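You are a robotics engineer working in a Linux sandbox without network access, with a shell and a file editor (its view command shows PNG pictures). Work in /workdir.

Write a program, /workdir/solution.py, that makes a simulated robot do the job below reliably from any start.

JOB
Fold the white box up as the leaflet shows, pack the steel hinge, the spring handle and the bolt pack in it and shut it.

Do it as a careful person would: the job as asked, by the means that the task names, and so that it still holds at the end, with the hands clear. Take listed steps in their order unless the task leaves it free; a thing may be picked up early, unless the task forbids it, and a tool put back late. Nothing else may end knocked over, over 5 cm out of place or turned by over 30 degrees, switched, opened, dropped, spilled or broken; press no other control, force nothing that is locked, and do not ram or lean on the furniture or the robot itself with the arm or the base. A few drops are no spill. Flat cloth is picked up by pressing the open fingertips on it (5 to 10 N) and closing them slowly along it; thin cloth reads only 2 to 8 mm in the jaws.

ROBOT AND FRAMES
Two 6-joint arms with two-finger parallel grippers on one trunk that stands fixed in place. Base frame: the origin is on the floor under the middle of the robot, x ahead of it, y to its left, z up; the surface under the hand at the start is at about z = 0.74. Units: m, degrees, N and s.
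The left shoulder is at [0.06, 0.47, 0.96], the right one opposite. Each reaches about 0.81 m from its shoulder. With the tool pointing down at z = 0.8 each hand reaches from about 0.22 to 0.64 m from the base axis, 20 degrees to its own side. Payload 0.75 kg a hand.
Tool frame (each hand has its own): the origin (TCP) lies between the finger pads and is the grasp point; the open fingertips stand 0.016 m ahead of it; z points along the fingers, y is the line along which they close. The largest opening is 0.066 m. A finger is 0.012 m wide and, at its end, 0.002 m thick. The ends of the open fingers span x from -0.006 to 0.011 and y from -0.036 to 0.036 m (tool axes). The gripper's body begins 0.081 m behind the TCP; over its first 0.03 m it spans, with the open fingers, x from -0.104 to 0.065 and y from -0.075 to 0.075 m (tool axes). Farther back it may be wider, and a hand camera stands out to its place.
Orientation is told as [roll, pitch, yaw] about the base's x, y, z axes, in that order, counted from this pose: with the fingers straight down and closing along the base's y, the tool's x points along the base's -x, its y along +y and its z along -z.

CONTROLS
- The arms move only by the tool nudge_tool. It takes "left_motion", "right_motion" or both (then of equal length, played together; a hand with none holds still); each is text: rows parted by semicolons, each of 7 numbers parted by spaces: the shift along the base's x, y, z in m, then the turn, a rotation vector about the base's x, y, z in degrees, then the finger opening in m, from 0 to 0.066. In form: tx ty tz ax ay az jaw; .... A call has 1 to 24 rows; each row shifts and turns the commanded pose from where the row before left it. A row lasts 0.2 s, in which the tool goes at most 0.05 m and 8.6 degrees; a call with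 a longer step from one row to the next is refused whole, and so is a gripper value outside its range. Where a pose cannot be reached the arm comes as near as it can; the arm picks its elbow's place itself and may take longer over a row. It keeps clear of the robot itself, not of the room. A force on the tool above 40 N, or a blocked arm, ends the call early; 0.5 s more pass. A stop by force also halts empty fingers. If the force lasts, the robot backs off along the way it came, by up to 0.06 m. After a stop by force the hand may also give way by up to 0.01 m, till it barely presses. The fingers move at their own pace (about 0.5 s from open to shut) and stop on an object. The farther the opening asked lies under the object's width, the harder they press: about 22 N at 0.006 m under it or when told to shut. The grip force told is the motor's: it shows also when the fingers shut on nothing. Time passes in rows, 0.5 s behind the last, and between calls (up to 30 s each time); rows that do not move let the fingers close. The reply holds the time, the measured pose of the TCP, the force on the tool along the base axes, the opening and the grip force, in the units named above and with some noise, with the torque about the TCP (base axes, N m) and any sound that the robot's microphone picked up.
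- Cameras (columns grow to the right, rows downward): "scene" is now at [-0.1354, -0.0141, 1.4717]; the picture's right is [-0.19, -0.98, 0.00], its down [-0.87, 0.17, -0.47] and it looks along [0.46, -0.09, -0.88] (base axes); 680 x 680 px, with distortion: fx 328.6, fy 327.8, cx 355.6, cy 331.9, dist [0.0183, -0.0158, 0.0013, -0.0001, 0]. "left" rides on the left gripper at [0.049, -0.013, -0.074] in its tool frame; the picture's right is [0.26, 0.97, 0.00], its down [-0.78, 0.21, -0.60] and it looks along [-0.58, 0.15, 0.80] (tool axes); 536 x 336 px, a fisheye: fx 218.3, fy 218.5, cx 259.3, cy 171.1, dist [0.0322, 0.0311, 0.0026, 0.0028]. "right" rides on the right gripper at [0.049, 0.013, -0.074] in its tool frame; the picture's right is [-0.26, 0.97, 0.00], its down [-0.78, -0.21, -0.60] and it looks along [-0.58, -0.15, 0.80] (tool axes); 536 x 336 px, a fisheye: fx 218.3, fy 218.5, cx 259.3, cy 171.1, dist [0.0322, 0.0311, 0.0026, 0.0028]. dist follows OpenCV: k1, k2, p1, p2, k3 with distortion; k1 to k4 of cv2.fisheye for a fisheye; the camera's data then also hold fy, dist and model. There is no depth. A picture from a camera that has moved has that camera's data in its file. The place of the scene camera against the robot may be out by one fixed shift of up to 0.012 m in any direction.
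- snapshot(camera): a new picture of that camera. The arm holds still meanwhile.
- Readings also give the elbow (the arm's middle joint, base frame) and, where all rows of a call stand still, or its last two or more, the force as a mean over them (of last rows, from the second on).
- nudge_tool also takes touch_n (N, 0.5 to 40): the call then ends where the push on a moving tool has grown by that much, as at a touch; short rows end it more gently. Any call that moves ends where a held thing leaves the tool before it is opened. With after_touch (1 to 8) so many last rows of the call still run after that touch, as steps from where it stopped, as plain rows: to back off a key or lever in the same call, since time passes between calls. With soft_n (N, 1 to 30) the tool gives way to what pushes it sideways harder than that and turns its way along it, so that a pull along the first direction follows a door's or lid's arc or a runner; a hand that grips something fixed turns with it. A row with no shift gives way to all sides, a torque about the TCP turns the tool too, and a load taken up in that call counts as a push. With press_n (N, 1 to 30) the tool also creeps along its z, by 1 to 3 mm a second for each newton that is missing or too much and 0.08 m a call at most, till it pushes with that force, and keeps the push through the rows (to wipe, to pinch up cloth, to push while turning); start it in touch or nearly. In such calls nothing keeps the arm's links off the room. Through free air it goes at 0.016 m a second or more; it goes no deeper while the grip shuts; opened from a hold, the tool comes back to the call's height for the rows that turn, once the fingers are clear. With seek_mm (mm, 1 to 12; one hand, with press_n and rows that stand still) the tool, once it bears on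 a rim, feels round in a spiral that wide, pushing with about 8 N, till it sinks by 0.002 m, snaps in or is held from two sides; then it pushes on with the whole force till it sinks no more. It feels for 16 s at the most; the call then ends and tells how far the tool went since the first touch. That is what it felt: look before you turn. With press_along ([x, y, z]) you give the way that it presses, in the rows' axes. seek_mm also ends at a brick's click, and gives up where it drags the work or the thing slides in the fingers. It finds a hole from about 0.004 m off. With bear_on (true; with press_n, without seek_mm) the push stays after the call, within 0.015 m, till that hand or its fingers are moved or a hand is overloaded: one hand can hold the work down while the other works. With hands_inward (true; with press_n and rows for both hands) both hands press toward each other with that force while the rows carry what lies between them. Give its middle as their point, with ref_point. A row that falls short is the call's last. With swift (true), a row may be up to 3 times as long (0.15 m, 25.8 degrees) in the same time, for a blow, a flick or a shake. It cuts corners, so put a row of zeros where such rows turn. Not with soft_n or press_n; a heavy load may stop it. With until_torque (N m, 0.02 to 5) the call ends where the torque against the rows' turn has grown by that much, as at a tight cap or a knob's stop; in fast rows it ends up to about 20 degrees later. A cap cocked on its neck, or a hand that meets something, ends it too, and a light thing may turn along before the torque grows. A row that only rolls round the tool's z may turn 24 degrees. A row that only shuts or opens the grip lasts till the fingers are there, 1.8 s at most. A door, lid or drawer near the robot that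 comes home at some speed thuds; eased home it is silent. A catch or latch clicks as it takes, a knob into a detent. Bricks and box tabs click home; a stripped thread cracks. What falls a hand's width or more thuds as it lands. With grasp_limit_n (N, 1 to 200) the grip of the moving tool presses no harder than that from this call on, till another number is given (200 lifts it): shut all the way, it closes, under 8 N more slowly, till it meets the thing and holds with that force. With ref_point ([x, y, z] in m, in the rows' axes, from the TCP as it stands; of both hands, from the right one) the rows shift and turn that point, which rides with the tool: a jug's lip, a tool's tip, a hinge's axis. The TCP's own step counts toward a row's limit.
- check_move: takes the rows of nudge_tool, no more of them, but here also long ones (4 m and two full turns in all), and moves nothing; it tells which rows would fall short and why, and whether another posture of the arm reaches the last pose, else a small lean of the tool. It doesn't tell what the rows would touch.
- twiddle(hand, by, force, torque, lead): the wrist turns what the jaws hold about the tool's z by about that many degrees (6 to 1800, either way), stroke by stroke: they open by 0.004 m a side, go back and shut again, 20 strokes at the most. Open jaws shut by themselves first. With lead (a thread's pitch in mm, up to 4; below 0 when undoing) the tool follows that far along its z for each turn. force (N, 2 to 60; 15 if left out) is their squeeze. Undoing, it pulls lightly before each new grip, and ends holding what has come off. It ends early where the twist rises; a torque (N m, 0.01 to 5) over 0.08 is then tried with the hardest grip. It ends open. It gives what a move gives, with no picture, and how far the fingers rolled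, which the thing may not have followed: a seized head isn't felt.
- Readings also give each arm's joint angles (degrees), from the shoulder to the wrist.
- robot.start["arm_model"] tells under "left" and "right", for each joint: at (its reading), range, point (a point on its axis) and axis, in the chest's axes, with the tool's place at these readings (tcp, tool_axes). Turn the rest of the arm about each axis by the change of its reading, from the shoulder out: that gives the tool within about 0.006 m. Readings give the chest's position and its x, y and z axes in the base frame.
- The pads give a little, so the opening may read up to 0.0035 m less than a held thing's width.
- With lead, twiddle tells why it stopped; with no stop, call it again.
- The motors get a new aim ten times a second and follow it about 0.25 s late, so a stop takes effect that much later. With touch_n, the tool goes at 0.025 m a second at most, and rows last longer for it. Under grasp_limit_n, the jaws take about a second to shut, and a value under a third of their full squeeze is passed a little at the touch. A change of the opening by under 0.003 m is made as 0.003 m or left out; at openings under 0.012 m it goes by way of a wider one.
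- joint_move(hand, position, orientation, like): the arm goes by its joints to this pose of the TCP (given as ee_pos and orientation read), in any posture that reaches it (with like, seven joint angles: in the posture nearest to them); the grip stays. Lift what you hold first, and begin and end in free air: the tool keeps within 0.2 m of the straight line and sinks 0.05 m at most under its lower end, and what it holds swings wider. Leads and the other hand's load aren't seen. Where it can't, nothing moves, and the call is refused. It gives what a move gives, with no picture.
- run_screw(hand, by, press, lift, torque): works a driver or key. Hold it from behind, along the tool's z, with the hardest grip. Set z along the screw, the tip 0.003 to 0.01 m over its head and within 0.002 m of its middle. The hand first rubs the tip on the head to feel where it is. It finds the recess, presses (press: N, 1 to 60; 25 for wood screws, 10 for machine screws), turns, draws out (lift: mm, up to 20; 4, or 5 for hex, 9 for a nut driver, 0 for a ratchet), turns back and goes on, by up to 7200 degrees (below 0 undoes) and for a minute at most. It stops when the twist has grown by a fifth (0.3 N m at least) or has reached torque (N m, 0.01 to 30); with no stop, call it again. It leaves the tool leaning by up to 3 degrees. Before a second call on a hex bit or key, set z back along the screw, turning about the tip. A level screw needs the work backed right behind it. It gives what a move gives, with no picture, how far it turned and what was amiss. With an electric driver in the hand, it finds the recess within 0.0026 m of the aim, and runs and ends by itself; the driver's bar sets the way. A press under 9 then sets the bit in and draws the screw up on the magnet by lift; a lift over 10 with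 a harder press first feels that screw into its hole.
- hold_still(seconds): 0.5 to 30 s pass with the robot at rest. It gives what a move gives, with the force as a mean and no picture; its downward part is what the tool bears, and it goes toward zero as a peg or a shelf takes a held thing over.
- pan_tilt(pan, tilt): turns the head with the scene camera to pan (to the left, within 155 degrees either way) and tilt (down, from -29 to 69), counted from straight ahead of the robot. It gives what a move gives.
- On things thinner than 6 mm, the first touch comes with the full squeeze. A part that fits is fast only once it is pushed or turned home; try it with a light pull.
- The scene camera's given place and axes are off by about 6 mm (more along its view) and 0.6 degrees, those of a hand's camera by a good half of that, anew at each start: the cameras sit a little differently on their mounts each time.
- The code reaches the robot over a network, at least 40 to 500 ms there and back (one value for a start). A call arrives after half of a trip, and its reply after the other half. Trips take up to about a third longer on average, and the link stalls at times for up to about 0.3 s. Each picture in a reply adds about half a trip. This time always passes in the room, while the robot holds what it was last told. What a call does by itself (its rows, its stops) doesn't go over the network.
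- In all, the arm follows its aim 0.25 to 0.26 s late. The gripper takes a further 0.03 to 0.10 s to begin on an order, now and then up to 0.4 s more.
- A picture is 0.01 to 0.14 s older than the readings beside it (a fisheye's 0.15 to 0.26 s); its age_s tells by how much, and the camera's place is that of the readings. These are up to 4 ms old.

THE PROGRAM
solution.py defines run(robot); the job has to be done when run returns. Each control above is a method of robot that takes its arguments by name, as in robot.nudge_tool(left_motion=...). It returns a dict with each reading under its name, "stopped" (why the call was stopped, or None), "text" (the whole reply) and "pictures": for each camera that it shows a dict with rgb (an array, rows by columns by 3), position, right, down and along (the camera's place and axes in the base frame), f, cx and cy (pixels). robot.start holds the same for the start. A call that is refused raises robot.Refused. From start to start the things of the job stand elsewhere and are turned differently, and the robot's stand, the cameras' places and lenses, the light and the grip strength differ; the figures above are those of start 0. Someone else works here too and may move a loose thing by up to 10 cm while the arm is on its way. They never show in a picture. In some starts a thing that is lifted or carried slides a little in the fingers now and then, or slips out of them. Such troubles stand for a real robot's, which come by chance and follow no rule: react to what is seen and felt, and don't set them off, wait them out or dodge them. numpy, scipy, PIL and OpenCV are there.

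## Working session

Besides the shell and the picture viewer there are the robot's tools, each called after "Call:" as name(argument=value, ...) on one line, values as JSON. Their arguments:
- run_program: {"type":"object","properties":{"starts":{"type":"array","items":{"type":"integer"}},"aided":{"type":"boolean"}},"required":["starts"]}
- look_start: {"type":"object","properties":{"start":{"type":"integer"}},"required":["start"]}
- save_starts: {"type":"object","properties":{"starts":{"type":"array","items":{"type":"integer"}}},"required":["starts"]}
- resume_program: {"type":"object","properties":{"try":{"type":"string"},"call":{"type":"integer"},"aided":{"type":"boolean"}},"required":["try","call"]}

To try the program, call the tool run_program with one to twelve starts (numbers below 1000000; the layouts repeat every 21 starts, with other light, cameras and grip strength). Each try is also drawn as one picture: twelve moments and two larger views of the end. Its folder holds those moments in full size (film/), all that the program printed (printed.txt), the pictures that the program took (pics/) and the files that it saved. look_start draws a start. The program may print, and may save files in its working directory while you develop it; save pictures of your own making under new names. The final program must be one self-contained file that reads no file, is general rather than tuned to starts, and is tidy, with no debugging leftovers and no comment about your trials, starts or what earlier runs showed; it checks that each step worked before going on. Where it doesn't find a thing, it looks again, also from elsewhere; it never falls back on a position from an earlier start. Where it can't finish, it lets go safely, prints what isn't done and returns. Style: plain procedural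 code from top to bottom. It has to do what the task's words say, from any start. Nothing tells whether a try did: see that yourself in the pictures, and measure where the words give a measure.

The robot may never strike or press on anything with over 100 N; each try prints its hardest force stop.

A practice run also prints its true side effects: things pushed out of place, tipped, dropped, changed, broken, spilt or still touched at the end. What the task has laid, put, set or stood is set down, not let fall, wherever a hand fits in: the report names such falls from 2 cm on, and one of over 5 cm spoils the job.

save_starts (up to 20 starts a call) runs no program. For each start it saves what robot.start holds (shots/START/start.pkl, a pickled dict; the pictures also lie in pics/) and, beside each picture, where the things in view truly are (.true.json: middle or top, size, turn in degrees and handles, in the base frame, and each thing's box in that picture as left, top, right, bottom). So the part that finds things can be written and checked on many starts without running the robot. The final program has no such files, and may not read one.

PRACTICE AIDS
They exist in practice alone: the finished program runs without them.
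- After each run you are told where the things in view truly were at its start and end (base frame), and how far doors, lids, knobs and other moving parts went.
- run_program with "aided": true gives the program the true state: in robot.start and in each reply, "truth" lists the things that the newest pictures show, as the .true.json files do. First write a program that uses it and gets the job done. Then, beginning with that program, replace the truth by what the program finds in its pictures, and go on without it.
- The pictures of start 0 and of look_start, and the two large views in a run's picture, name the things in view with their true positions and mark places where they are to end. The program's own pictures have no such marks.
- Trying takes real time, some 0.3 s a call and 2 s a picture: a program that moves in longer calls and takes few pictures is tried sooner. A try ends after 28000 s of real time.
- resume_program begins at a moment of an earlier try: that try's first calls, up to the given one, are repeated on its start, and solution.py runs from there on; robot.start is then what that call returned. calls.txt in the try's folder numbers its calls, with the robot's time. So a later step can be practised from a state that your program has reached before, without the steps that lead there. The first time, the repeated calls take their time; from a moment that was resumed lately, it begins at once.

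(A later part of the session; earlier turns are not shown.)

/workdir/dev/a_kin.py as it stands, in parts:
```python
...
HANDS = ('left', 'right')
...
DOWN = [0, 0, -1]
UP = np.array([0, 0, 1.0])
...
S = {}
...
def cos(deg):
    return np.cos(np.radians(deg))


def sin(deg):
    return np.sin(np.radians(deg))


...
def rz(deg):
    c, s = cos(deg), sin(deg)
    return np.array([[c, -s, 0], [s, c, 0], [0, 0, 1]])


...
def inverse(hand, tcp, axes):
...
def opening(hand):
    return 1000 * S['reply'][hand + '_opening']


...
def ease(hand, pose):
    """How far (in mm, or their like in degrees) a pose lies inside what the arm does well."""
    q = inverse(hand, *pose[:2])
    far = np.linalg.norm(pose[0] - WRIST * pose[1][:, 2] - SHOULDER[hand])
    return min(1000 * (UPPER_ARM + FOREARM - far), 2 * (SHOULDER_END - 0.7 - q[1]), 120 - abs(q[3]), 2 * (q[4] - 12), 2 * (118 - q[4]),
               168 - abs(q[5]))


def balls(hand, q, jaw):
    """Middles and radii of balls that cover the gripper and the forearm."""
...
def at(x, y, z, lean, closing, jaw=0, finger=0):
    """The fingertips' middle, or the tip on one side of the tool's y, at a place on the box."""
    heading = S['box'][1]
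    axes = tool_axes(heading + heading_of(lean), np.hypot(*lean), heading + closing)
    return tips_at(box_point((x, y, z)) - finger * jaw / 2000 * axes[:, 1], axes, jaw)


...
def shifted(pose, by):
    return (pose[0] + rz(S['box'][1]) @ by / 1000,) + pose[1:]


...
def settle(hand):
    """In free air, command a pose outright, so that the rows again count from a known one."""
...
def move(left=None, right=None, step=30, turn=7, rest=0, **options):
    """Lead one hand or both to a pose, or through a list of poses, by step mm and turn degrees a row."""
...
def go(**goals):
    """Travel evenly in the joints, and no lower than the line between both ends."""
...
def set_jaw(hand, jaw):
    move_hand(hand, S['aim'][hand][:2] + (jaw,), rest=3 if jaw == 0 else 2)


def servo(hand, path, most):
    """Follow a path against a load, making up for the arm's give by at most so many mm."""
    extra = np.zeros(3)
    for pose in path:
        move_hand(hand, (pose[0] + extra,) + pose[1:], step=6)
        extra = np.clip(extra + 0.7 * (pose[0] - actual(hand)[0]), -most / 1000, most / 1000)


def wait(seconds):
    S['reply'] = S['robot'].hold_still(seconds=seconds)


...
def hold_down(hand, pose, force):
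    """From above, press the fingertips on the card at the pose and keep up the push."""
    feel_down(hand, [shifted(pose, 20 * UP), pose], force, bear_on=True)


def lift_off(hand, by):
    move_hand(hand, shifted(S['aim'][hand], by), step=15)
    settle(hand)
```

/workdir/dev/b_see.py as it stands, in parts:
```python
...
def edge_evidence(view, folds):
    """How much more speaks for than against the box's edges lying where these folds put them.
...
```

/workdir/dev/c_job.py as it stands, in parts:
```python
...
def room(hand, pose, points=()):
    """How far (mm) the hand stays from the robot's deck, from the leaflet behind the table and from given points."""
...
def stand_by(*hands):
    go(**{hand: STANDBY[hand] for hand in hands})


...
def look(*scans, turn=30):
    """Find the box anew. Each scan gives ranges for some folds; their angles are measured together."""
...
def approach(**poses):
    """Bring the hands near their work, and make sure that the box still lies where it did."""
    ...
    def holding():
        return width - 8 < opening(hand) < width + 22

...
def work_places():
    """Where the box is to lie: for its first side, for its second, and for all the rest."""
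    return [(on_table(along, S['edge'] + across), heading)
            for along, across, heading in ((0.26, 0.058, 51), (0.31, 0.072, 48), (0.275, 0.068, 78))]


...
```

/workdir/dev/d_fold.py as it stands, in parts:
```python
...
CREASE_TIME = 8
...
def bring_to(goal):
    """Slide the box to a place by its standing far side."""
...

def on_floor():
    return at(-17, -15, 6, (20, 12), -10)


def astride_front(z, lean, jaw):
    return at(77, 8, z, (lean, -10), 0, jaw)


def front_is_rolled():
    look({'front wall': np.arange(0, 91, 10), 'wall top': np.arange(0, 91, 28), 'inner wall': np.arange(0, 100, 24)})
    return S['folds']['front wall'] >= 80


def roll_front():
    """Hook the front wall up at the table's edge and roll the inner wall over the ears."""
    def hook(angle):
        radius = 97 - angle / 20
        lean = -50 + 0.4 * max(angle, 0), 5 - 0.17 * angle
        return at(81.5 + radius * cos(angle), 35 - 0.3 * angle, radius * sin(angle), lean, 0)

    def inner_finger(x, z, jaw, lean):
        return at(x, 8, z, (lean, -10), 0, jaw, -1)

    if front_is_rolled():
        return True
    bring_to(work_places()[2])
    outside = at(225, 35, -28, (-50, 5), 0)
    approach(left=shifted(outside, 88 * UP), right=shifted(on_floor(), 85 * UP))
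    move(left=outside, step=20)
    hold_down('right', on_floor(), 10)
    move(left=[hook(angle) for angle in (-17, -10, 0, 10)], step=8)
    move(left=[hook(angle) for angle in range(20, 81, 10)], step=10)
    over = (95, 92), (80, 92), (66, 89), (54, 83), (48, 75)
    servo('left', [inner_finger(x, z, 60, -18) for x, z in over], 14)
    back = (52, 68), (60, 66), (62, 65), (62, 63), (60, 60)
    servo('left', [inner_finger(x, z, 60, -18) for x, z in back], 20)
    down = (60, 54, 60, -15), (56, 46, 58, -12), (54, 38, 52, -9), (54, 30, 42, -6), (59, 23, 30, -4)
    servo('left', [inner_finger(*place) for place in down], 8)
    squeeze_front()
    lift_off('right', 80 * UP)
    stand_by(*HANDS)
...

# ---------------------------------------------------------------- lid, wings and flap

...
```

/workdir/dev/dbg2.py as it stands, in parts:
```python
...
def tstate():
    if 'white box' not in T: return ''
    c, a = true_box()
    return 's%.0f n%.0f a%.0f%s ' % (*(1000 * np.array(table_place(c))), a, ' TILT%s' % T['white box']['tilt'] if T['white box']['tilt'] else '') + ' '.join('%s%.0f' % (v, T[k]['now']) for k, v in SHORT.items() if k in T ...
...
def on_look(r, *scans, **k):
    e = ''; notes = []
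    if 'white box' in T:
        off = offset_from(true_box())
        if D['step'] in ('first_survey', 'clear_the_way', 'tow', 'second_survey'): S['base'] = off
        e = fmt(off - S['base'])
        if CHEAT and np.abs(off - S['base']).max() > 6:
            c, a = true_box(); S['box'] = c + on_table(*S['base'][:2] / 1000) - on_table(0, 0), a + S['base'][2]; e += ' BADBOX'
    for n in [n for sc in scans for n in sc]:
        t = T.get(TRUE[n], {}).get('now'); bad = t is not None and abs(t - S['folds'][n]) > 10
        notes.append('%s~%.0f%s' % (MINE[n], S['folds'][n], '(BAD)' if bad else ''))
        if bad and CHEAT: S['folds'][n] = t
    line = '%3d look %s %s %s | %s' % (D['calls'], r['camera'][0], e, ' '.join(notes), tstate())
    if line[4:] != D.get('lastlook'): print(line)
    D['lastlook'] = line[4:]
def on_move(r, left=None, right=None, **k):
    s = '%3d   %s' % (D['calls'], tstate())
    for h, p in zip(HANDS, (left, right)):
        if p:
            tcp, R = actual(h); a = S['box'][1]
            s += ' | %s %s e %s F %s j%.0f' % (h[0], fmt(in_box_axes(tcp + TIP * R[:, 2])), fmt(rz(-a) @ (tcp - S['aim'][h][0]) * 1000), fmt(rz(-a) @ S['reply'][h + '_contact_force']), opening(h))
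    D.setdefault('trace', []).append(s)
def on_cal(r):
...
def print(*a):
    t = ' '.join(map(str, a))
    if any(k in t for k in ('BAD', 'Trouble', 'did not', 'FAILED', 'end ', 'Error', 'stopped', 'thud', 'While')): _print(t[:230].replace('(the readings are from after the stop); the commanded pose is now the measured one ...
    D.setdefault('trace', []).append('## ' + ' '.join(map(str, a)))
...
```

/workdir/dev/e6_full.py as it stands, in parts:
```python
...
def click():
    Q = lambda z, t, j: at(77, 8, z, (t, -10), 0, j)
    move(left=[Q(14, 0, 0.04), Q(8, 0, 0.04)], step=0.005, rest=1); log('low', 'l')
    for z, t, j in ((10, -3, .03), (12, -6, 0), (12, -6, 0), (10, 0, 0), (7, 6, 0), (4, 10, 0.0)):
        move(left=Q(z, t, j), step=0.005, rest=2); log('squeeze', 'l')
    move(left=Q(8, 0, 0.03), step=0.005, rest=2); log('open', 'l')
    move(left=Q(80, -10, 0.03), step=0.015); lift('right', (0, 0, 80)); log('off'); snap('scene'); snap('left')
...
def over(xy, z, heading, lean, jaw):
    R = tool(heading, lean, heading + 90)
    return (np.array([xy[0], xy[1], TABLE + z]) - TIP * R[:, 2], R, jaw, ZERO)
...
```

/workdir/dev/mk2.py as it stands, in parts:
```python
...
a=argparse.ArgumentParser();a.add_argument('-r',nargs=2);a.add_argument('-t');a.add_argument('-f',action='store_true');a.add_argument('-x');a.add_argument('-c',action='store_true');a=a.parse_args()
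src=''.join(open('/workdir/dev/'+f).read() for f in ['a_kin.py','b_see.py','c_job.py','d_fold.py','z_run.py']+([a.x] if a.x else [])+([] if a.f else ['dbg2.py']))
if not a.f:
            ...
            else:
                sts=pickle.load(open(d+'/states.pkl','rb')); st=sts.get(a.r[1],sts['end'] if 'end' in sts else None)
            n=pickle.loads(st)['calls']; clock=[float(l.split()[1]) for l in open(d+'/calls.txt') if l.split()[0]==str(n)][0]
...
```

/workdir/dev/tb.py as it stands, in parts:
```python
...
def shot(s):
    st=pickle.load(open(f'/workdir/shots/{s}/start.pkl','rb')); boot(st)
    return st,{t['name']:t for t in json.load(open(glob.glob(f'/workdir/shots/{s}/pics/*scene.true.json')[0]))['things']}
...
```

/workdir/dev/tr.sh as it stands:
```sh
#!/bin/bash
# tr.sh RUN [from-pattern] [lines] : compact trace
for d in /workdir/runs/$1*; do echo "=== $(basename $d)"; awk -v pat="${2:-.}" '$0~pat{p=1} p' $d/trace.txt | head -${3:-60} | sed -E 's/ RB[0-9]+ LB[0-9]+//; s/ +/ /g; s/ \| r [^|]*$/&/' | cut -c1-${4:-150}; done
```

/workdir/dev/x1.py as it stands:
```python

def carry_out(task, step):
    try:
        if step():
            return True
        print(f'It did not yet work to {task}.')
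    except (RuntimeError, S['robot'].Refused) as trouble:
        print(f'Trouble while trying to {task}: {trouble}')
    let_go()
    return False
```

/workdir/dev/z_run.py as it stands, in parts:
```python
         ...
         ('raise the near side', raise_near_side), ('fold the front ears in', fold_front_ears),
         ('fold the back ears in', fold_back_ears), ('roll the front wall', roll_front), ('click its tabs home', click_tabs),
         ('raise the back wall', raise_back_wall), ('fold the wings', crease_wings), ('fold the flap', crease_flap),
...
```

Call:
resume_program(try="060_start9", call=287, aided=true)

```text
start 9: the program ran to its end; ended at 603 s after 39 calls; force stops 0; side effects: none; picture: runs/062_start9/film.png
truly, at the start (base frame, m): white box middle [0.313, -0.263, 0.741], turned 102.0 degrees; steel hinge middle [0.38, 0.017, 0.749], turned -171.0 degrees; white box inside top [0.311, -0.264, 0.743], turned 102.0 degrees; spring handle middle [0.527, 0.024, 0.752], turned -106.0 degrees; bolt pack middle [0.591, -0.184, 0.75], turned -148.0 degrees; white box right side middle [0.289, -0.153, 0.741], turned to -0.0 degrees (shut 90.0, open 0.0); white box right front ear middle [0.395, -0.131, 0.741], turned to -0.0 degrees (shut 90.0, open 0.0); white box right back ear middle [0.184, -0.175, 0.741], turned to 0.0 degrees (shut 90.0, open 0.0); white box left side middle [0.336, -0.374, 0.741], turned to -0.0 degrees (shut 90.0, open 0.0); white box front wall middle [0.419, -0.241, 0.741], turned to -0.0 degrees (shut 90.0, open 0.0); white box back wall middle [0.207, -0.286, 0.741], turned to -0.0 degrees (shut 90.0, open 0.0); white box wall top middle [0.448, -0.235, 0.741], turned to -0.0 degrees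 (shut 90.0, open 0.0); white box left back ear middle [0.23, -0.396, 0.741], turned to 0.0 degrees (shut 90.0, open 0.0); white box left front ear middle [0.441, -0.352, 0.741], turned to -0.0 degrees (shut 90.0, open 0.0); white box inner wall middle [0.477, -0.229, 0.741], turned to -0.0 degrees (shut 90.0, open 0.0); leaflet middle [0.511, -0.546, 0.873], turned -132.0 degrees
truly, at the end (base frame, m): white box middle [0.389, 0.012, 0.741], turned 165.0 degrees; steel hinge middle [0.592, 0.219, 0.749], turned 155.0 degrees; white box inside top [0.389, 0.01, 0.743], turned 165.0 degrees; spring handle middle [0.643, -0.087, 0.752], turned -147.0 degrees; bolt pack middle [0.591, -0.184, 0.75], turned -148.0 degrees; white box lid flap middle [0.311, -0.288, 0.742], turned to 0.1 degrees (shut 90.0, open 0.0); white box right front ear middle [0.353, 0.102, 0.769], turned to 89.6 degrees (shut 90.0, open 0.0); leaflet middle [0.511, -0.546, 0.873], turned -132.0 degrees; white box wall top middle [0.409, 0.088, 0.795], turned to 79.3 degrees (shut 90.0, open 0.0); white box lid middle [0.336, -0.193, 0.741], turned to -0.0 degrees (shut 90.0, open 0.0); white box front wall middle [0.41, 0.091, 0.768], turned to 89.6 degrees (shut 90.0, open 0.0); white box left lid wing middle [0.434, -0.222, 0.742], turned to 0.2 degrees (shut 90.0, open 0.0); white box inner wall middle [0.408, 0.084, 0.77], turned to 99.8 degrees (shut 90.0, open 0.0); white box right lid wing middle [0.236, -0.17, 0.742], turned to 0.2 degrees (shut 90.0, open 0.0); white box right side middle [0.305, 0.034, 0.768], turned to 88.8 degrees (shut 90.0, open 0.0); white box left front ear middle [0.465, 0.073, 0.769], turned to 89.6 degrees (shut 90.0, open 0.0)
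truly, parts that move: white box right side turns from 90 (shut) to 0 (open) degrees: -0 at the start, -1.6 to 139.8 on the way, 88.8 at the end; white box right front ear turns from 90 (shut) to 0 (open) degrees: -0 at the start, -10.7 to 136.1 on the way, 89.6 at the end; white box right back ear turns from 90 (shut) to 0 (open) degrees: 0 at the start, -10.6 to 144.1 on the way, 85.1 at the end; white box left side turns from 90 (shut) to 0 (open) degrees: -0 at the start, -0 to 138.1 on the way, 88.8 at the end; white box front wall turns from 90 (shut) to 0 (open) degrees: -0 at the start, -0 to 93.5 on the way, 89.6 at the end; white box back wall turns from 90 (shut) to 0 (open) degrees: -0 at the start, -0.7 to 1 on the way, 0 at the end; white box wall top turns from 90 (shut) to 0 (open) degrees: -0 at the start, -0 to 97.2 on the way, 79.3 at the end; white box left back ear turns from 90 (shut) to 0 (open) degrees: 0 at the start, -7.1 to 142.2 on the way, 83.9 at the end
325 look s -1,2,-0 FW~90 WT~0(BAD) IW~96 | s284 n267 a75 RS89 LS89 RF90 LF90 RB85 LB84 FW90 WT79 IW100
end 326 s284 n267 a75 RS89 LS89 RF90 LF90 RB85 LB84 FW90 WT79 IW100 click, click
```

```bash
cd /workdir/dev; ./tr.sh 061 . 60 | tail -n +9; ./tr.sh 062 . 60 | tail -n +9
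```

```text
237 s282 n258 a74 RS79 LS82 RF87 LF87 FW78 WT7 IW7 | l 99,6,96 e 1,-5,4 F 4,5,2 j0
238 s282 n258 a74 RS79 LS82 RF88 LF88 FW83 WT5 IW4 | l 122,4,87 e -1,-3,5 F -2,-6,-2 j60
239 s282 n258 a74 RS79 LS82 RF90 LF90 FW89 WT5 IW4 | l 113,2,83 e 3,-7,3 F 4,3,2 j60
240 s282 n258 a74 RS79 LS81 RF102 LF106 FW92 WT12 IW10 | l 100,3,80 e 7,-9,3 F 6,4,3 j60
241 s282 n258 a74 RS79 LS81 RF108 LF114 FW93 WT27 IW12 | l 88,3,74 e 11,-11,3 F 6,4,2 j59
242 s282 n258 a74 RS79 LS80 RF109 LF117 FW94 WT46 IW12 | l 76,5,67 e 9,-12,5 F 5,2,3 j60
243 s282 n258 a74 RS79 LS80 RF104 LF105 FW93 WT49 IW12 | l 76,4,66 e -4,-3,7 F 2,3,5 j60
244 s282 n258 a74 RS81 LS81 RF102 LF102 FW92 WT51 IW11 | l 88,4,60 e -4,-5,8 F -3,-5,3 j60
245 s282 n258 a74 RS81 LS81 RF101 LF101 FW92 WT50 IW9 | l 92,5,59 e -2,-7,10 F -3,-5,2 j60
246 s282 n258 a74 RS81 LS81 RF102 LF102 FW92 WT54 IW11 | l 91,5,57 e -2,-7,11 F 1,-2,10 j61
247 s282 n258 a74 RS82 LS82 RF103 LF103 FW92 WT58 IW16 | l 89,5,54 e -1,-9,13 F 3,1,16 j60
248 s282 n258 a74 RS83 LS83 RF103 LF103 FW92 WT59 IW17 | l 89,4,55 e 1,-3,8 F 7,10,11 j60
249 s282 n260 a73 RS83 LS83 RF102 LF102 FW92 WT52 IW40 | l 85,-0,52 e 2,-9,17 F 11,11,22 j59
250 s282 n260 a73 RS84 LS84 RF101 LF101 FW92 WT46 IW55 | l 80,-2,51 e 2,-16,25 F 10,10,25 j51
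251 s283 n259 a73 RS85 LS85 RF89 LF89 FW88 WT54 IW81 | l 67,15,25 e -8,-1,5 F 1,4,5 j43
252 s283 n260 a73 RS86 LS86 RF89 LF89 FW88 WT53 IW96 | l 72,11,21 e -7,1,5 F 1,7,4 j30
253 s283 n260 a73 RS86 LS86 RF89 LF89 FW88 WT53 IW95 | l 70,8,18 e -7,-0,4 F 1,5,2 j36
254 s284 n259 a73 RS86 LS86 RF90 LF90 FW89 WT46 IW104 | l 73,6,13 e -4,-2,3 F 3,4,2 j36
255 s284 n262 a73 RS88 LS88 RF90 LF90 FW91 WT57 IW122 | l 83,3,12 e 6,-5,2 F 12,10,4 j13
256 s284 n262 a73 RS88 LS88 RF90 LF90 FW90 WT58 IW121 | l 83,3,12 e 6,-5,2 F 10,8,4 j13
257 s284 n262 a73 RS88 LS88 RF90 LF90 FW90 WT59 IW121 | l 81,3,12 e 4,-5,2 F -2,-5,-3 j8
258 s284 n262 a73 RS87 LS87 RF90 LF90 FW90 WT50 IW113 | l 75,7,13 e -2,-1,3 F -4,-7,-3 j22
259 s284 n263 a73 RS88 LS88 RF90 LF90 FW90 WT58 IW121 | l 81,6,12 e 4,-2,0 F -2,-5,-1 j8
260 s284 n262 a73 RS88 LS88 RF90 LF90 FW90 WT60 IW120 | l 81,6,13 e 4,-2,3 F 8,8,6 j8
261 s284 n263 a73 RS88 LS88 RF90 LF90 FW90 WT60 IW119 | l 82,5,12 e 5,-3,5 F 11,11,8 j10
262 s284 n263 a73 RS87 LS87 RF90 LF90 FW89 WT46 IW108 | l 71,9,8 e -6,2,0 F -7,-7,-4 j30
263 s286 n262 a72 RS82 LS82 RF81 LF86 FW52 WT33 IW70 | l 74,7,81 e -3,-1,1 F -3,-4,-3 j30
264 s282 n262 a72 RS82 LS82 RF81 LF86 FW52 WT33 IW70 | r -22,-16,68 e -5,-1,-18 F 1,-0,-4 j0
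266 s282 n262 a72 RS82 LS82 RF81 LF86 FW52 WT33 IW70 | l 263,155,225 e -0,2,5 F -1,-4,0 j66 | r -412,-32,244 e 0,1,4 F 1,-5,0 j66
## 267 look s 0,-0,0 FW~60 WT~0(BAD) IW~96(BAD) | s282 n262 a72 RS82 LS82 RF81 LF86 FW52 WT33 IW70
## It did not yet work to roll_front.
269 s282 n262 a72 RS82 LS82 RF81 LF86 FW52 WT33 IW70 | l 257,167,222 e 0,-1,2 F 0,3,0 j66
271 s282 n262 a72 RS82 LS82 RF81 LF86 FW52 WT33 IW70 | r -414,-38,239 e -2,1,-1 F 0,0,3 j66
## FAILED roll_front
## end 271 s282 n262 a72 RS82 LS82 RF81 LF86 FW52 WT33 IW70 
295 s281 n260 a76 RS80 LS82 RF87 LF87 FW79 WT7 IW6 | l 98,7,95 e 1,-4,3 F 4,7,2 j0
296 s281 n260 a76 RS80 LS82 RF88 LF88 FW84 WT5 IW4 | l 122,3,87 e -1,-4,4 F -1,-7,-1 j60
297 s282 n260 a76 RS80 LS82 RF91 LF91 FW90 WT5 IW4 | l 112,3,84 e 3,-7,4 F 4,4,3 j60
298 s282 n260 a76 RS80 LS82 RF103 LF107 FW92 WT13 IW10 | l 100,3,81 e 8,-9,4 F 6,4,3 j60
299 s282 n260 a76 RS80 LS81 RF107 LF112 FW93 WT32 IW13 | l 88,4,73 e 11,-11,3 F 8,3,4 j59
300 s282 n260 a76 RS80 LS81 RF109 LF116 FW94 WT49 IW12 | l 77,5,66 e 10,-12,3 F 6,3,3 j59
301 s283 n260 a76 RS80 LS81 RF105 LF108 FW93 WT51 IW12 | l 77,4,64 e -4,-3,5 F 4,6,4 j60
302 s283 n260 a76 RS80 LS81 RF98 LF96 FW88 WT55 IW12 | l 83,4,64 e -8,-5,11 F -4,-5,2 j60
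303 s283 n260 a76 RS82 LS82 RF91 LF90 FW83 WT64 IW13 | l 89,5,60 e -8,-6,12 F -4,-4,4 j60
304 s283 n260 a76 RS83 LS84 RF90 LF89 FW80 WT69 IW18 | l 90,5,55 e -8,-7,12 F -2,-2,10 j60
305 s283 n260 a76 RS84 LS84 RF89 LF88 FW80 WT64 IW32 | l 89,5,51 e -7,-8,12 F -3,-3,9 j60
306 s283 n260 a76 RS84 LS84 RF94 LF94 FW84 WT66 IW29 | l 85,5,52 e -4,-3,5 F 2,5,4 j60
307 s283 n260 a76 RS87 LS87 RF103 LF102 FW91 WT67 IW31 | l 78,5,47 e -9,-4,11 F 1,4,8 j58
308 s283 n260 a76 RS89 LS89 RF90 LF90 FW88 WT93 IW33 | l 82,6,34 e -4,-5,8 F 2,3,6 j52
309 s284 n260 a76 RS90 LS90 RF90 LF90 FW88 WT96 IW35 | l 73,9,27 e -7,-3,7 F 1,3,5 j42
310 s284 n260 a76 RS90 LS90 RF90 LF90 FW89 WT97 IW52 | l 76,8,21 e -4,-3,6 F 4,7,7 j29
311 s284 n260 a76 RS90 LS90 RF90 LF90 FW88 WT96 IW50 | l 73,6,17 e -4,-1,3 F 5,6,3 j36
312 s285 n260 a76 RS90 LS90 RF91 LF91 FW90 WT95 IW59 | l 77,6,12 e -0,-2,2 F 5,6,5 j34
313 s286 n262 a75 TILT1 RS90 LS90 RF92 LF92 FW91 WT81 IW83 | l 81,2,14 e 4,-6,4 F 11,8,7 j25
314 s285 n265 a75 RS90 LS90 RF90 LF90 FW90 WT69 IW111 | l 86,-0,13 e 9,-8,3 F 10,7,6 j13
315 s285 n265 a75 RS90 LS90 RF90 LF90 FW90 WT69 IW111 | l 84,-0,13 e 7,-8,3 F -2,-8,-1 j8
316 s285 n265 a75 RS88 LS88 RF90 LF90 FW89 WT71 IW92 | l 77,3,13 e 0,-4,3 F -4,-7,-5 j23
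317 s286 n266 a75 RS88 LS88 RF90 LF90 FW90 WT70 IW110 | l 83,3,13 e 6,-5,1 F -2,-6,-3 j9
318 s285 n265 a76 RS89 LS89 RF90 LF90 FW90 WT77 IW103 | l 84,3,13 e 7,-5,3 F 10,10,7 j8
## !! 319 ['heard: click, click']
319 s286 n267 a75 RS89 LS89 RF90 LF90 FW90 WT80 IW100 | l 84,1,12 e 7,-7,5 F 14,11,10 j10
320 s286 n267 a75 RS89 LS89 RF90 LF90 FW90 WT79 IW100 | l 75,6,9 e -2,-2,1 F -6,-6,-2 j30
321 s286 n267 a75 RS89 LS89 RF90 LF90 FW90 WT79 IW100 | l 76,7,82 e -1,-1,2 F -4,-5,-3 j30
322 s284 n267 a75 RS89 LS89 RF90 LF90 FW90 WT79 IW100 | r -19,-15,70 e -2,-0,-16 F 0,-1,-5 j0
324 s284 n267 a75 RS89 LS89 RF90 LF90 FW90 WT79 IW100 | l 277,147,227 e 1,-1,7 F -2,-4,-0 j66 | r -405,-14,243 e -0,1,3 F 2,-4,1 j66
## 325 look s -1,2,-0 FW~90 WT~0(BAD) IW~96 | s284 n267 a75 RS89 LS89 RF90 LF90 FW90 WT79 IW100
## == click_tabs 325
326 s284 n267 a75 RS89 LS89 RF90 LF90 FW90 WT79 IW100 | l 271,164,227 e 1,-0,7 F -2,-4,-1 j66
## end 326 s284 n267 a75 RS89 LS89 RF90 LF90 FW90 WT79 IW100 click, click
```

```bash
cd /workdir/dev; python3 - <<'E'
s=open('d_fold.py').read()
a=s.index("def on_floor():"); b=s.index("# ---------------------------------------------------------------- lid, wings and flap")
new='''def on_floor():
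    return at(-45, -15, 6, (24, 12), -10)


def astride_front(z, lean, jaw):
    return at(78, 8, z, (lean, -5), 0, jaw)


def inner_finger(x, z, jaw, lean):
    return at(x, 12, z, (lean, -8), 0, jaw, -1)


def measure_front():
    """The front wall's angle, with the inner wall straight, creased or rolled over."""
    view = look({'front wall': (0,)})
    shapes = [(0, 0, 0), (90, 80, 100)] + [(wall, *rest) for wall in (32, 42, 52) for rest in ((0, 0), (55, 6), (52, 54))]
    shapes = [dict(zip(('front wall', 'wall top', 'inner wall'), shape)) for shape in shapes]
    S['folds'].update(max(shapes, key=lambda shape: edge_evidence(view, {**S['folds'], **shape})))
    return S['folds']['front wall']


def hook_front():
    """Hook the flat front wall up where it overhangs, and let it come back half way."""
    def hook(angle):
        radius = 97 - angle / 20
        lean = -50 + 0.3 * max(angle, 0), 5 - 0.17 * angle
        return at(81.5 + radius * cos(angle), 35 - 0.3 * angle, radius * sin(angle), lean, 0)

    move(left=[hook(angle) for angle in (-17, -10, 0, 10)], step=8)
    move(left=[hook(angle) for angle in (*range(20, 81, 10), 84)], step=10)
    wait(CREASE_TIME)
    move(left=[hook(angle) for angle in range(75, 34, -10)] + [shifted(hook(35), (40, 0, 25))], step=15)


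def crease_inner_wall():
    """Take the wall between the fingers and bend the inner wall over the inner one, which holds the front wall down."""
    def fork(wall, lean, jaw, radius=36, off=1.5):
        return inner_finger(81.5 + radius * cos(wall) - off * sin(wall), 1.5 + radius * sin(wall) + off * cos(wall), jaw, lean)

    go(left=fork(45, -42, 60, 140, 30))
    move(left=[fork(45, -42, 60, 50, 30), fork(45, -36, 44, 38, 14), fork(42, -25, 27)], step=15)
    move(left=[fork(30, -12, 27), fork(15, 0, 27), fork(0, 12, 27)], step=8)
    move(left=fork(0, 12, 27), rest=3, press_n=5, press_along=DOWN)
    move(left=fork(0, 32, 27), turn=4, press_n=5, press_along=DOWN)
    wait(CREASE_TIME)
    move(left=[fork(0, 10, 40), fork(40, 15, 56, 38, 12)], step=10)
    move(left=shifted(fork(40, 10, 60, 38, 12), (-10, 0, 95)), step=20)
    settle('left')


def roll_inner_wall():
    """Stand the front wall up with the outer finger, while the inner one takes the inner wall over the ears and down."""
    go(left=inner_finger(150, 125, 58, -38))
    move(left=inner_finger(140, 76, 58, -38), step=20)
    servo('left', [inner_finger(*place) for place in (
        (110, 76, 58, -38), (80, 76, 58, -38), (58, 74, 58, -38), (44, 70, 56, -38), (42, 62, 54, -33), (42, 54, 52, -27),
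        (44, 45, 48, -20), (48, 36, 43, -12), (53, 28, 37, -5), (58, 22, 32, 2))], 8)


def tabs_clicked():
    return ' '.join(S['heard']).count('click') >= 2


def squeeze_front():
    """Squeeze both front walls together, and roll the hand so that it draws the inner one down till its tabs click."""
    for lean in (10, 2, 10, -2, 2):
        for place in (18, lean, 28), (18, lean, 0), (18, lean, 0), (17, lean + 8, 0), (16, lean + 16, 0):
            if not tabs_clicked():
                move(left=astride_front(*place), step=5, turn=4, rest=2)
    set_jaw('left', 34)
    move(left=[astride_front(25, 0, 34), astride_front(85, -10, 34)], step=15)


def roll_front():
    wall = measure_front()
    if wall < 80 or not tabs_clicked():
        if wall < 80:
            bring_to(work_places()[2])
        outside = at(225, 35, -28, (-50, 5), 0)
        approach(left=shifted(outside, 150 * UP), right=shifted(on_floor(), 85 * UP))
        hold_down('right', on_floor(), 10)
        if wall == 0:
            move(left=outside, step=20)
            hook_front()
        if S['folds']['wall top'] == 0:
            crease_inner_wall()
        if wall < 80:
            roll_inner_wall()
        else:
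            go(left=astride_front(85, -10, 40))
        squeeze_front()
        lift_off('right', 80 * UP)
        stand_by(*HANDS)
        wall = measure_front()
    if wall > 80:
        S['folds'].update({'near side': 89, 'far side': 89, 'near front ear': 90, 'far front ear': 90})
    return wall > 80 and tabs_clicked()


'''
open('d_fold.py','w').write(s[:a]+new+s[b:])
s=open('z_run.py').read()
s=s.replace(" ('click its tabs home', click_tabs),","")
open('z_run.py','w').write(s)
s=open('dbg2.py').read()
s=s.replace("F %s j%.0f' % (h[0],","F %s j%.0f L%.0f' % (h[0],").replace("opening(h))\n","opening(h), np.degrees(np.arcsin((rz(-a) @ R[:, 2])[0])))\n")
s+='''
def on_front(r): print('%3d front %s | %s' % (D['calls'], [S['folds'][k] for k in ('front wall', 'wall top', 'inner wall')], tstate()) + ('' if abs(r - T['front wall']['now']) < 15 else ' BAD'))
hook('measure_front', on_front)
'''
s=s.replace("notes.append(","if len(scans[0].get(n, 'xx')) == 1: continue\n        notes.append(")
open('dbg2.py','w').write(s)
E
cat > t20.py <<'E'
exec(open('tb.py').read())
st,T=shot(5); S['box']=work_places()[2]
def gap(l,r):
    a,ra=balls('left',inverse('left',*l[:2]),l[2]); b,rb=balls('right',inverse('right',*r[:2]),r[2])
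    return 1000*(cdist(a,b)-ra[:,None]-rb).min()
print('right',ease('right',on_floor()))
for p in [(117,3,27,32),(117,3,27,12),(150,125,58,-38),(160,120,60,-42),(140,76,58,-38),(44,70,56,-38),(58,22,32,2),(98,130,60,10)]:
    q=inner_finger(*p); print(p,'%.0f %.0f %.0f'%(ease('left',q),room('left',q),gap(q,on_floor())))
for p in [(16,26,10),(18,10,28),(18,-2,28)]:
    q=astride_front(*p); print(p,'%.0f %.0f %.0f'%(ease('left',q),room('left',q),gap(q,on_floor())))
q=shifted(at(225, 35, -28, (-50, 5), 0),150*UP); print(ease('left',q))
E
python3 t20.py; ./mk2.py -r 060_start9,060_start16,060_start15,060_start19 roll_front -t roll_front -x x1.py
```

```text
right 47.990882021779115
(117, 3, 27, 32) 36 41 48
(117, 3, 27, 12) 57 58 75
(150, 125, 58, -38) 64 121 176
(160, 120, 60, -42) 58 107 186
(140, 76, 58, -38) 54 72 172
(44, 70, 56, -38) 42 68 90
(58, 22, 32, 2) 58 82 41
(98, 130, 60, 10) 84 168 109
(16, 26, 10) 27 58 4
(18, 10, 28) 47 72 26
(18, -2, 28) 58 78 51
64.18815684151701
try 060_start9 call 287 546.0
try 060_start16 call 229 432.3
try 060_start15 call 222 427.1
try 060_start19 call 440 802.3
```

```bash
cd /workdir/dev; sed -i 's/return at(-45, -15, 6, (24, 12), -10)/return at(-50, -4, 6, (28, 8), -10)/' d_fold.py; python3 t20.py | tail -5; ./mk2.py -r 060_start9,060_start16,060_start15,060_start19 roll_front -t roll_front -x x1.py
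```

```text
(98, 130, 60, 10) 84 168 111
(16, 26, 10) 27 58 15
(18, 10, 28) 47 72 32
(18, -2, 28) 58 78 51
64.18815684151701
try 060_start9 call 287 546.0
try 060_start16 call 229 432.3
try 060_start15 call 222 427.1
try 060_start19 call 440 802.3
```

Call:
resume_program(try="060_start16", call=229, aided=true)

```text
start 16: the program ran to its end; ended at 549 s after 66 calls; force stops 0; side effects: none; picture: runs/063_start16/film.png
truly, at the start (base frame, m): white box middle [0.364, -0.175, 0.741], turned 151.0 degrees; steel hinge middle [0.519, 0.118, 0.749], turned -107.0 degrees; white box inside top [0.363, -0.177, 0.743], turned 151.0 degrees; spring handle middle [0.594, 0.061, 0.752], turned -119.0 degrees; bolt pack middle [0.602, -0.201, 0.75], turned -149.0 degrees; white box right front ear middle [0.316, -0.027, 0.741], turned to -0.0 degrees (shut 90.0, open 0.0); white box inner wall middle [0.444, -0.028, 0.741], turned to -0.0 degrees (shut 90.0, open 0.0); white box wall top middle [0.43, -0.054, 0.741], turned to -0.0 degrees (shut 90.0, open 0.0); white box front wall middle [0.415, -0.08, 0.741], turned to -0.0 degrees (shut 90.0, open 0.0); white box back wall middle [0.312, -0.27, 0.741], turned to -0.0 degrees (shut 90.0, open 0.0); white box left back ear middle [0.411, -0.324, 0.741], turned to 0.0 degrees (shut 90.0, open 0.0); white box right side middle [0.264, -0.121, 0.741], turned to -0.0 degrees (shut 90.0, open 0.0); white box left side middle [0.463, -0.23, 0.741], turned to -0.0 degrees (shut 90.0, open 0.0); white box lid middle [0.262, -0.361, 0.741], turned to 0.0 degrees (shut 90.0, open 0.0); white box left lid wing middle [0.351, -0.413, 0.741], turned to 0.0 degrees (shut 90.0, open 0.0); white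 box right back ear middle [0.213, -0.216, 0.741], turned to 0.0 degrees (shut 90.0, open 0.0)
truly, at the end (base frame, m): white box middle [0.383, 0.012, 0.741], turned 164.0 degrees; steel hinge middle [0.597, 0.211, 0.749], turned -26.0 degrees; white box inside top [0.383, 0.011, 0.743], turned 164.0 degrees; spring handle middle [0.645, 0.262, 0.752], turned -20.0 degrees; bolt pack middle [0.602, -0.201, 0.75], turned -149.0 degrees; white box inner wall middle [0.414, 0.121, 0.82], turned to 2.8 degrees (shut 90.0, open 0.0); white box lid flap middle [0.298, -0.285, 0.742], turned to 0.0 degrees (shut 90.0, open 0.0); white box right front ear middle [0.337, 0.108, 0.778], turned to 86.8 degrees (shut 90.0, open 0.0); white box wall top middle [0.413, 0.117, 0.791], turned to 19.3 degrees (shut 90.0, open 0.0); white box front wall middle [0.409, 0.104, 0.765], turned to 60.1 degrees (shut 90.0, open 0.0); white box lid middle [0.325, -0.191, 0.741], turned to 0.0 degrees (shut 90.0, open 0.0); white box left lid wing middle [0.423, -0.222, 0.742], turned to 0.3 degrees (shut 90.0, open 0.0); white box right lid wing middle [0.226, -0.166, 0.742], turned to 0.5 degrees (shut 90.0, open 0.0); white box right side middle [0.29, 0.039, 0.766], turned to 65.9 degrees (shut 90.0, open 0.0); white box left front ear middle [0.473, 0.069, 0.778], turned to 88.0 degrees (shut 90.0, open 0.0); leaflet middle [0.641, -0.374, 0.873], turned -134.0 degrees
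truly, parts that move: white box right front ear turns from 90 (shut) to 0 (open) degrees: -0 at the start, -0 to 151.2 on the way, 86.8 at the end; white box inner wall turns from 90 (shut) to 0 (open) degrees: -0 at the start, -2.9 to 14.5 on the way, 2.8 at the end; white box wall top turns from 90 (shut) to 0 (open) degrees: -0 at the start, -0 to 39.6 on the way, 19.3 at the end; white box front wall turns from 90 (shut) to 0 (open) degrees: -0 at the start, -0 to 110.1 on the way, 60.1 at the end; white box back wall turns from 90 (shut) to 0 (open) degrees: -0 at the start, -0.1 to 0.1 on the way, 0 at the end; white box left back ear turns from 90 (shut) to 0 (open) degrees: 0 at the start, 0 to 82.4 on the way, 82.2 at the end; white box right side turns from 90 (shut) to 0 (open) degrees: -0 at the start, -0 to 82.1 on the way, 65.9 at the end; white box left side turns from 90 (shut) to 0 (open) degrees: -0 at the start, -0 to 82.1 on the way, 65.9 at the end
291 front [32, 55, 6] | s279 n262 a74 RS66 LS66 RF87 LF88 RB84 LB82 FW60 WT19 IW3 BAD
It did not yet work to roll_front.
FAILED roll_front
end 295 s279 n262 a74 RS66 LS66 RF87 LF88 RB84 LB82 FW60 WT19 IW3
```

```bash
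cd /workdir/dev; ./tr.sh 063 . 70
```

```text
=== 063_start16
## == roll_front 229
## 230 look s -1,-1,-0 | s279 n258 a74 RS82 RF80 LF86
## 230 front [0, 0, 0] | s279 n258 a74 RS82 RF80 LF86
231 s279 n258 a74 RS82 LS82 RF80 LF86 | l 228,33,122 e 3,-2,0 F -1,4,1 j0 L-50 | r -52,-3,88 e -1,0,-3 F -6,2,2 j0 L28
233 s281 n258 a74 RS82 LS82 RF80 LF86 | r -51,-3,2 e -1,1,-3 F -7,3,6 j0 L27
234 s284 n257 a74 RS82 LS82 RF80 LF86 | r -48,-4,2 e 2,0,-4 F -7,3,13 j0 L28
235 s284 n257 a74 RS82 LS82 RF80 LF86 | l 227,29,-27 e 2,-6,1 F -0,3,3 j0 L-50
236 s284 n257 a74 RS82 LS82 RF80 LF86 FW14 WT8 IW7 | l 182,28,17 e 5,-4,0 F 2,-5,-5 j0 L-46
237 s286 n257 a73 RS79 LS82 RF88 LF88 FW82 WT7 IW6 | l 94,4,98 e 2,-5,6 F 2,4,0 j0 L-25
239 s286 n258 a73 RS79 LS82 RF80 LF86 FW46 | l 200,24,84 e 1,-0,4 F -0,-6,-4 j0 L-39
240 s287 n257 a73 RS79 LS82 RF80 LF86 FW46 | l 181,8,105 e -1,-2,4 F -0,-6,-3 j60 L-42
241 s287 n257 a73 RS79 LS82 RF80 LF86 FW46 | l 118,7,26 e -2,-4,5 F -0,-0,-3 j27 L-25
242 s287 n257 a73 RS79 LS82 RF80 LF86 FW44 WT36 IW14 | l 118,6,21 e -12,-6,15 F 2,6,17 j27 L11
243 s287 n257 a73 RS79 LS82 RF80 LF86 FW45 WT36 IW14 | l 118,6,21 e -12,-5,15 F -1,1,5 j27 L11
244 s288 n257 a74 RS78 LS82 RF82 LF86 FW62 WT38 IW14 | l 111,8,30 e -17,-4,20 F -2,0,8 j27 L30
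246 s288 n256 a74 RS78 LS82 RF80 LF86 FW48 WT21 IW3 | l 126,10,54 e -4,-2,11 F -0,1,-4 j56 L15
247 s288 n256 a74 RS78 LS82 RF80 LF86 FW46 WT21 IW3 | l 118,11,145 e -4,-2,10 F -1,-0,-3 j60 L10
249 s288 n256 a74 RS78 LS82 RF80 LF86 FW46 WT21 IW3 | l 174,8,112 e 1,-3,4 F -0,-1,2 j57 L-38
250 s288 n256 a74 RS78 LS82 RF80 LF86 FW44 WT20 IW3 | l 164,9,62 e 1,-1,4 F 0,-0,2 j57 L-38
251 s288 n256 a74 RS78 LS82 RF80 LF86 FW44 WT20 IW3 | l 132,6,62 e -0,-5,4 F 2,2,2 j57 L-38
252 s288 n256 a74 RS78 LS82 RF80 LF86 FW47 WT20 IW3 | l 106,8,58 e 3,-6,3 F 2,5,3 j57 L-38
253 s288 n256 a74 RS77 LS82 RF84 LF86 FW70 WT20 IW3 | l 83,9,57 e 4,-7,3 F 3,3,2 j57 L-38
254 s288 n256 a74 RS77 LS81 RF89 LF89 FW87 WT16 | l 71,7,53 e 9,-10,3 F 6,4,3 j55 L-38
255 s288 n256 a74 RS77 LS81 RF93 LF92 FW91 WT15 | l 69,5,48 e 11,-12,3 F 8,5,5 j53 L-32
256 s288 n256 a74 RS77 LS81 RF93 LF93 FW91 WT16 | l 68,5,43 e 11,-12,4 F 7,4,4 j53 L-27
257 s288 n256 a74 RS77 LS81 RF93 LF94 FW91 WT16 | l 69,5,38 e 11,-12,5 F 7,3,3 j48 L-20
258 s288 n256 a74 RS77 LS81 RF93 LF92 FW91 WT16 | l 70,5,31 e 10,-12,4 F 7,5,3 j44 L-12
259 s288 n256 a74 RS77 LS81 RF94 LF93 FW91 WT22 IW3 | l 72,5,27 e 10,-12,4 F 7,4,4 j37 L-5
260 s288 n256 a74 RS77 LS81 RF96 LF97 FW91 WT28 IW6 | l 75,7,23 e 9,-11,5 F 6,3,4 j32 L2
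261 s288 n256 a74 RS77 LS81 RF97 LF98 FW92 WT30 IW7 | l 79,5,21 e 1,-3,3 F 5,6,3 j28 L10
262 s288 n258 a73 RS77 LS78 RF116 LF121 FW95 WT15 | l 88,2,25 e 9,-6,7 F 8,6,9 j3 L11
263 s288 n258 a73 RS76 LS78 RF117 LF121 FW95 WT15 | l 87,2,25 e 9,-6,7 F 8,6,10 j3 L11
264 s288 n259 a73 RS71 LS70 RF147 LF143 FW102 WT15 | l 84,2,24 e 6,-6,7 F 8,8,12 j3 L18
265 s288 n259 a73 RS61 LS61 RF151 LF151 FW110 WT15 | l 81,2,23 e 3,-6,7 F 9,9,10 j3 L26
266 s288 n259 a73 RS66 LS66 RF87 LF88 FW84 WT17 | l 80,-1,23 e 2,-9,5 F -2,-7,2 j28 L2
267 s288 n260 a73 RS66 LS66 RF96 LF96 FW92 WT8 IW-3 | l 88,-3,24 e 10,-11,6 F 3,-3,3 j2 L2
268 s288 n260 a73 RS66 LS66 RF95 LF95 FW92 WT8 IW-3 | l 88,-3,24 e 10,-11,6 F 3,-4,3 j2 L2
269 s288 n260 a73 RS65 LS66 RF114 LF114 FW98 WT10 IW-2 | l 85,-3,24 e 7,-11,7 F 7,6,8 j2 L10
270 s288 n260 a73 RS64 LS64 RF142 LF142 FW106 WT10 IW-2 | l 82,-3,24 e 4,-11,7 F 7,6,7 j2 L18
271 s288 n260 a73 RS66 LS66 RF90 LF90 FW87 WT19 IW2 | l 81,-1,23 e 3,-9,5 F -3,-10,-1 j28 L10
272 s288 n260 a73 RS65 LS65 RF112 LF113 FW98 WT10 IW-2 | l 86,-2,24 e 8,-10,6 F -0,-6,2 j2 L10
273 s288 n260 a73 RS65 LS65 RF112 LF113 FW98 WT10 IW-2 | l 86,-2,24 e 8,-10,6 F -0,-6,0 j2 L10
274 s288 n259 a73 RS63 LS63 RF140 LF140 FW105 WT11 IW-2 | l 83,-2,24 e 5,-9,7 F 7,5,7 j2 L18
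275 s288 n259 a73 RS61 LS61 RF150 LF150 FW110 WT15 | l 82,-1,23 e 4,-9,7 F 6,4,6 j3 L25
276 s288 n259 a73 RS66 LS66 RF87 LF88 FW80 WT17 | l 82,-2,24 e 4,-9,6 F -2,-8,-0 j28 L-2
277 s288 n260 a73 RS66 LS66 RF89 LF89 FW89 WT8 IW-3 | l 89,-3,25 e 11,-11,7 F 3,-4,0 j2 L-2
278 s288 n260 a73 RS66 LS66 RF89 LF89 FW88 WT8 IW-3 | l 89,-3,25 e 11,-11,7 F 4,-4,-1 j2 L-2
279 s288 n260 a73 RS66 LS66 RF102 LF102 FW95 WT9 IW-3 | l 87,-3,25 e 9,-10,8 F 7,5,9 j2 L6
280 s288 n260 a73 RS64 LS64 RF127 LF126 FW102 WT10 IW-2 | l 84,-3,24 e 6,-10,8 F 5,5,9 j2 L14
281 s288 n259 a74 RS66 LS66 RF87 LF88 FW82 WT23 IW5 | l 82,0,22 e 4,-7,4 F -5,-9,-2 j28 L2
282 s288 n259 a74 RS66 LS66 RF94 LF94 FW92 WT8 IW-3 | l 89,-1,24 e 11,-9,6 F 1,-4,0 j2 L2
283 s288 n259 a74 RS66 LS66 RF94 LF94 FW92 WT8 IW-3 | l 89,-1,24 e 11,-9,6 F 1,-4,0 j2 L2
284 s288 n259 a74 RS65 LS65 RF116 LF116 FW99 WT9 IW-3 | l 86,-1,24 e 8,-9,7 F 8,8,10 j2 L10
285 s288 n259 a74 RS64 LS64 RF143 LF143 FW106 WT9 IW-3 | l 83,-1,23 e 5,-9,7 F 8,7,10 j2 L18
286 s288 n259 a74 RS65 LS65 RF106 LF106 FW95 WT25 IW5 | l 80,0,20 e 2,-7,4 F 4,2,3 j34 L18
287 s288 n259 a74 RS66 LS66 RF87 LF88 FW79 WT19 IW3 | l 78,4,87 e 0,-4,2 F -4,-5,-4 j34 L-10
288 s280 n262 a74 RS66 LS66 RF87 LF88 FW72 WT19 IW3 | r -52,-4,70 e -2,0,-16 F 1,-0,-5 j0 L27
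290 s279 n262 a74 RS66 LS66 RF87 LF88 FW60 WT19 IW3 | l 261,150,225 e -2,-2,5 F -2,-4,0 j66 L-3 | r -414,-34,245 e -2,-1,5 F 2,-2,-0 j66 L8
## 291 look s 4,6,-2 | s279 n262 a74 RS66 LS66 RF87 LF88 FW60 WT19 IW3
## 291 front [32, 55, 6] | s279 n262 a74 RS66 LS66 RF87 LF88 FW60 WT19 IW3 BAD
## It did not yet work to roll_front.
293 s279 n262 a74 RS66 LS66 RF87 LF88 FW60 WT19 IW3 | l 257,171,223 e -1,-2,3 F -1,0,3 j66 L-3
295 s279 n262 a74 RS66 LS66 RF87 LF88 FW60 WT19 IW3 | r -410,-33,239 e 0,1,-1 F -0,0,2 j66 L9
## FAILED roll_front
## end 295 s279 n262 a74 RS66 LS66 RF87 LF88 FW60 WT19 IW3 
```

```bash
cd /workdir/dev; python3 - <<'E'
s=open('d_fold.py').read()
a=s.index("def measure_front():"); b=s.index("# ---------------------------------------------------------------- lid, wings and flap")
new='''def measure_front():
    """Find which shape the front has: flat, creased, half raised, or rolled up."""
    view = look({'front wall': (0,)})
    shapes = [(0, 0, 0), (0, 22, 3), (0, 42, 5), (0, 55, 8), (90, 80, 100)]
    shapes += [(wall, *rest) for wall in (34, 42, 50) for rest in ((0, 0), (30, 5), (55, 8), (52, 54))]
    shapes = [dict(zip(('front wall', 'wall top', 'inner wall'), shape)) for shape in shapes]
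    S['folds'].update(max(shapes, key=lambda shape: edge_evidence(view, {**S['folds'], **shape})))
    return S['folds']['front wall'], S['folds']['wall top']


def hook_up(holding, crease, radius, last):
    """Hook a panel up where it overhangs and crease it, while the other hand holds the card down behind it."""
    def hook(angle, out=0):
        lean = -50 + 0.1 * max(angle, 0), 5 - 0.17 * angle
        return at(crease + radius * cos(angle) + out, 40 - 0.2 * angle, 3 + radius * sin(angle), lean, 0)

    bring_to(work_places()[2])
    outside = at(228, 45, -28, (-50, 8), 0)
    approach(left=shifted(outside, 120 * UP), right=shifted(holding(), 85 * UP))
    hold_down('right', holding(), 12)
    move(left=outside, step=20)
    move(left=[hook(angle) for angle in (-40, -20, 0, 10)], step=8)
    move(left=[hook(angle) for angle in np.linspace(20, last, 9)], step=8)
    wait(CREASE_TIME)
    move(left=[hook(0.8 * last), hook(0.6 * last, 5), hook(0.5 * last, 50), shifted(hook(last, 100), 70 * UP)], step=12)
    lift_off('right', 80 * UP)
    stand_by(*HANDS)


def crease_inner_wall():
    """Crease the inner wall beforehand, so that rolling it doesn't drive the front wall in between the sides."""
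    if measure_front() == (0, 0) or S['folds']['wall top'] < 40:
        hook_up(lambda: at(105, -2, 6, (38, 0), 0), 134, 45, 118)
    return measure_front()[1] >= 40


def raise_front_wall():
    if S['folds']['front wall'] == 0:
        hook_up(on_floor, 83, 44, 88)
    return measure_front()[0] > 0


def tabs_clicked():
    return ' '.join(S['heard']).count('click') >= 2


def squeeze_front():
    """Squeeze both front walls together, and roll the hand so that it draws the inner one down till its tabs click."""
    for lean in (10, 2, 10, -2, 2):
        move(left=[astride_front(18, lean, 28), astride_front(18, lean, 0)], step=5, turn=4, rest=6)
        if opening('left') < 6:
            break
        for more in (8, 16):
            if not tabs_clicked():
                move(left=astride_front(17, lean + more, 0), turn=4, rest=2)
        if tabs_clicked():
            break
    set_jaw('left', 34)
    move(left=[astride_front(25, 0, 34), astride_front(110, -10, 50)], step=15)


def roll_front():
    """Stand the front wall up with the outer finger, while the inner one takes the inner wall over the ears and down."""
    rolled = measure_front()[0] > 80
    if not rolled:
        bring_to(work_places()[2])
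    approach(left=astride_front(90, -10, 40) if rolled else inner_finger(175, 130, 58, -38), right=shifted(on_floor(), 85 * UP))
    hold_down('right', on_floor(), 10)
    if not rolled:
        move(left=[inner_finger(170, 76, 58, -38), inner_finger(125, 76, 58, -38)], step=20)
        servo('left', [inner_finger(*place) for place in (
            (100, 76, 58, -38), (78, 76, 58, -38), (58, 74, 58, -38), (44, 70, 56, -38), (42, 62, 54, -33), (42, 54, 52, -27),
            (44, 45, 48, -20), (48, 36, 43, -12), (53, 28, 37, -5), (58, 22, 32, 2))], 8)
    squeeze_front()
    lift_off('right', 80 * UP)
    stand_by(*HANDS)
    if measure_front()[0] < 80 or not tabs_clicked():
        return False
    S['folds'].update({'near side': 89, 'far side': 89, 'near front ear': 90, 'far front ear': 90})
    return True


'''
open('d_fold.py','w').write(s[:a]+new+s[b:])
s=open('z_run.py').read()
s=s.replace("('roll the front wall', roll_front),","('crease the inner wall', crease_inner_wall),\n         ('raise the front wall', raise_front_wall), ('roll the inner wall over', roll_front),")
open('z_run.py','w').write(s)
s=open('dbg2.py').read()
s=s.replace("abs(r - T['front wall']['now']) < 15","abs(r[0] - T['front wall']['now']) < 15 and abs(r[1] - T['wall top']['now']) < 20")
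open('dbg2.py','w').write(s)
E
cat > t20.py <<'E'
exec(open('tb.py').read())
st,T=shot(5); S['box']=work_places()[2]
def gap(l,r):
    a,ra=balls('left',inverse('left',*l[:2]),l[2]); b,rb=balls('right',inverse('right',*r[:2]),r[2])
    return 1000*(cdist(a,b)-ra[:,None]-rb).min()
def hook(crease,radius,angle, out=0):
        lean = -50 + 0.1 * max(angle, 0), 5 - 0.17 * angle
        return at(crease + radius * cos(angle) + out, 40 - 0.2 * angle, 3 + radius * sin(angle), lean, 0)
for cl in (0,-10,20,90,-90):
  R=at(105, -2, 6, (38, 0), cl); print(cl,'%.0f %.0f'%(ease('right',R),ease('right',shifted(R,85*UP))),[int(gap(hook(134,45,a),R)) for a in (0,60,90,118)])
for c,r,last in ((134,45,118),(83,44,88)):
  print([(int(ease('left',q)),int(room('left',q))) for q in [hook(c,r,a) for a in (-40,-20,0,40,last)]])
E
python3 t20.py
```

```text
0 19 37 [80, 60, 39, 17]
-10 19 37 [80, 60, 40, 18]
20 19 37 [80, 59, 38, 16]
90 19 37 [80, 60, 37, 17]
-90 19 26 [80, 62, 43, 21]
[(41, -19), (48, -4), (51, 11), (49, 48), (32, 72)]
[(40, -18), (47, -4), (46, 11), (45, 48), (41, 72)]
```

```bash
cd /workdir/dev; python3 - <<'E'
s=open('mk2.py').read()
s=s.replace("st=sts.get(a.r[1],sts['end'] if 'end' in sts else None)","st=sts[a.r[1]] if a.r[1] in sts else sts['end']")
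open('mk2.py','w').write(s)
E
./mk2.py -r 060_start9,060_start16,060_start15,060_start19 roll_front -t crease_inner_wall,raise_front_wall,roll_front -x x1.py
```

```text
try 060_start9 call 287 546.0
try 060_start16 call 229 432.3
try 060_start15 call 222 427.1
try 060_start19 call 440 802.3
```

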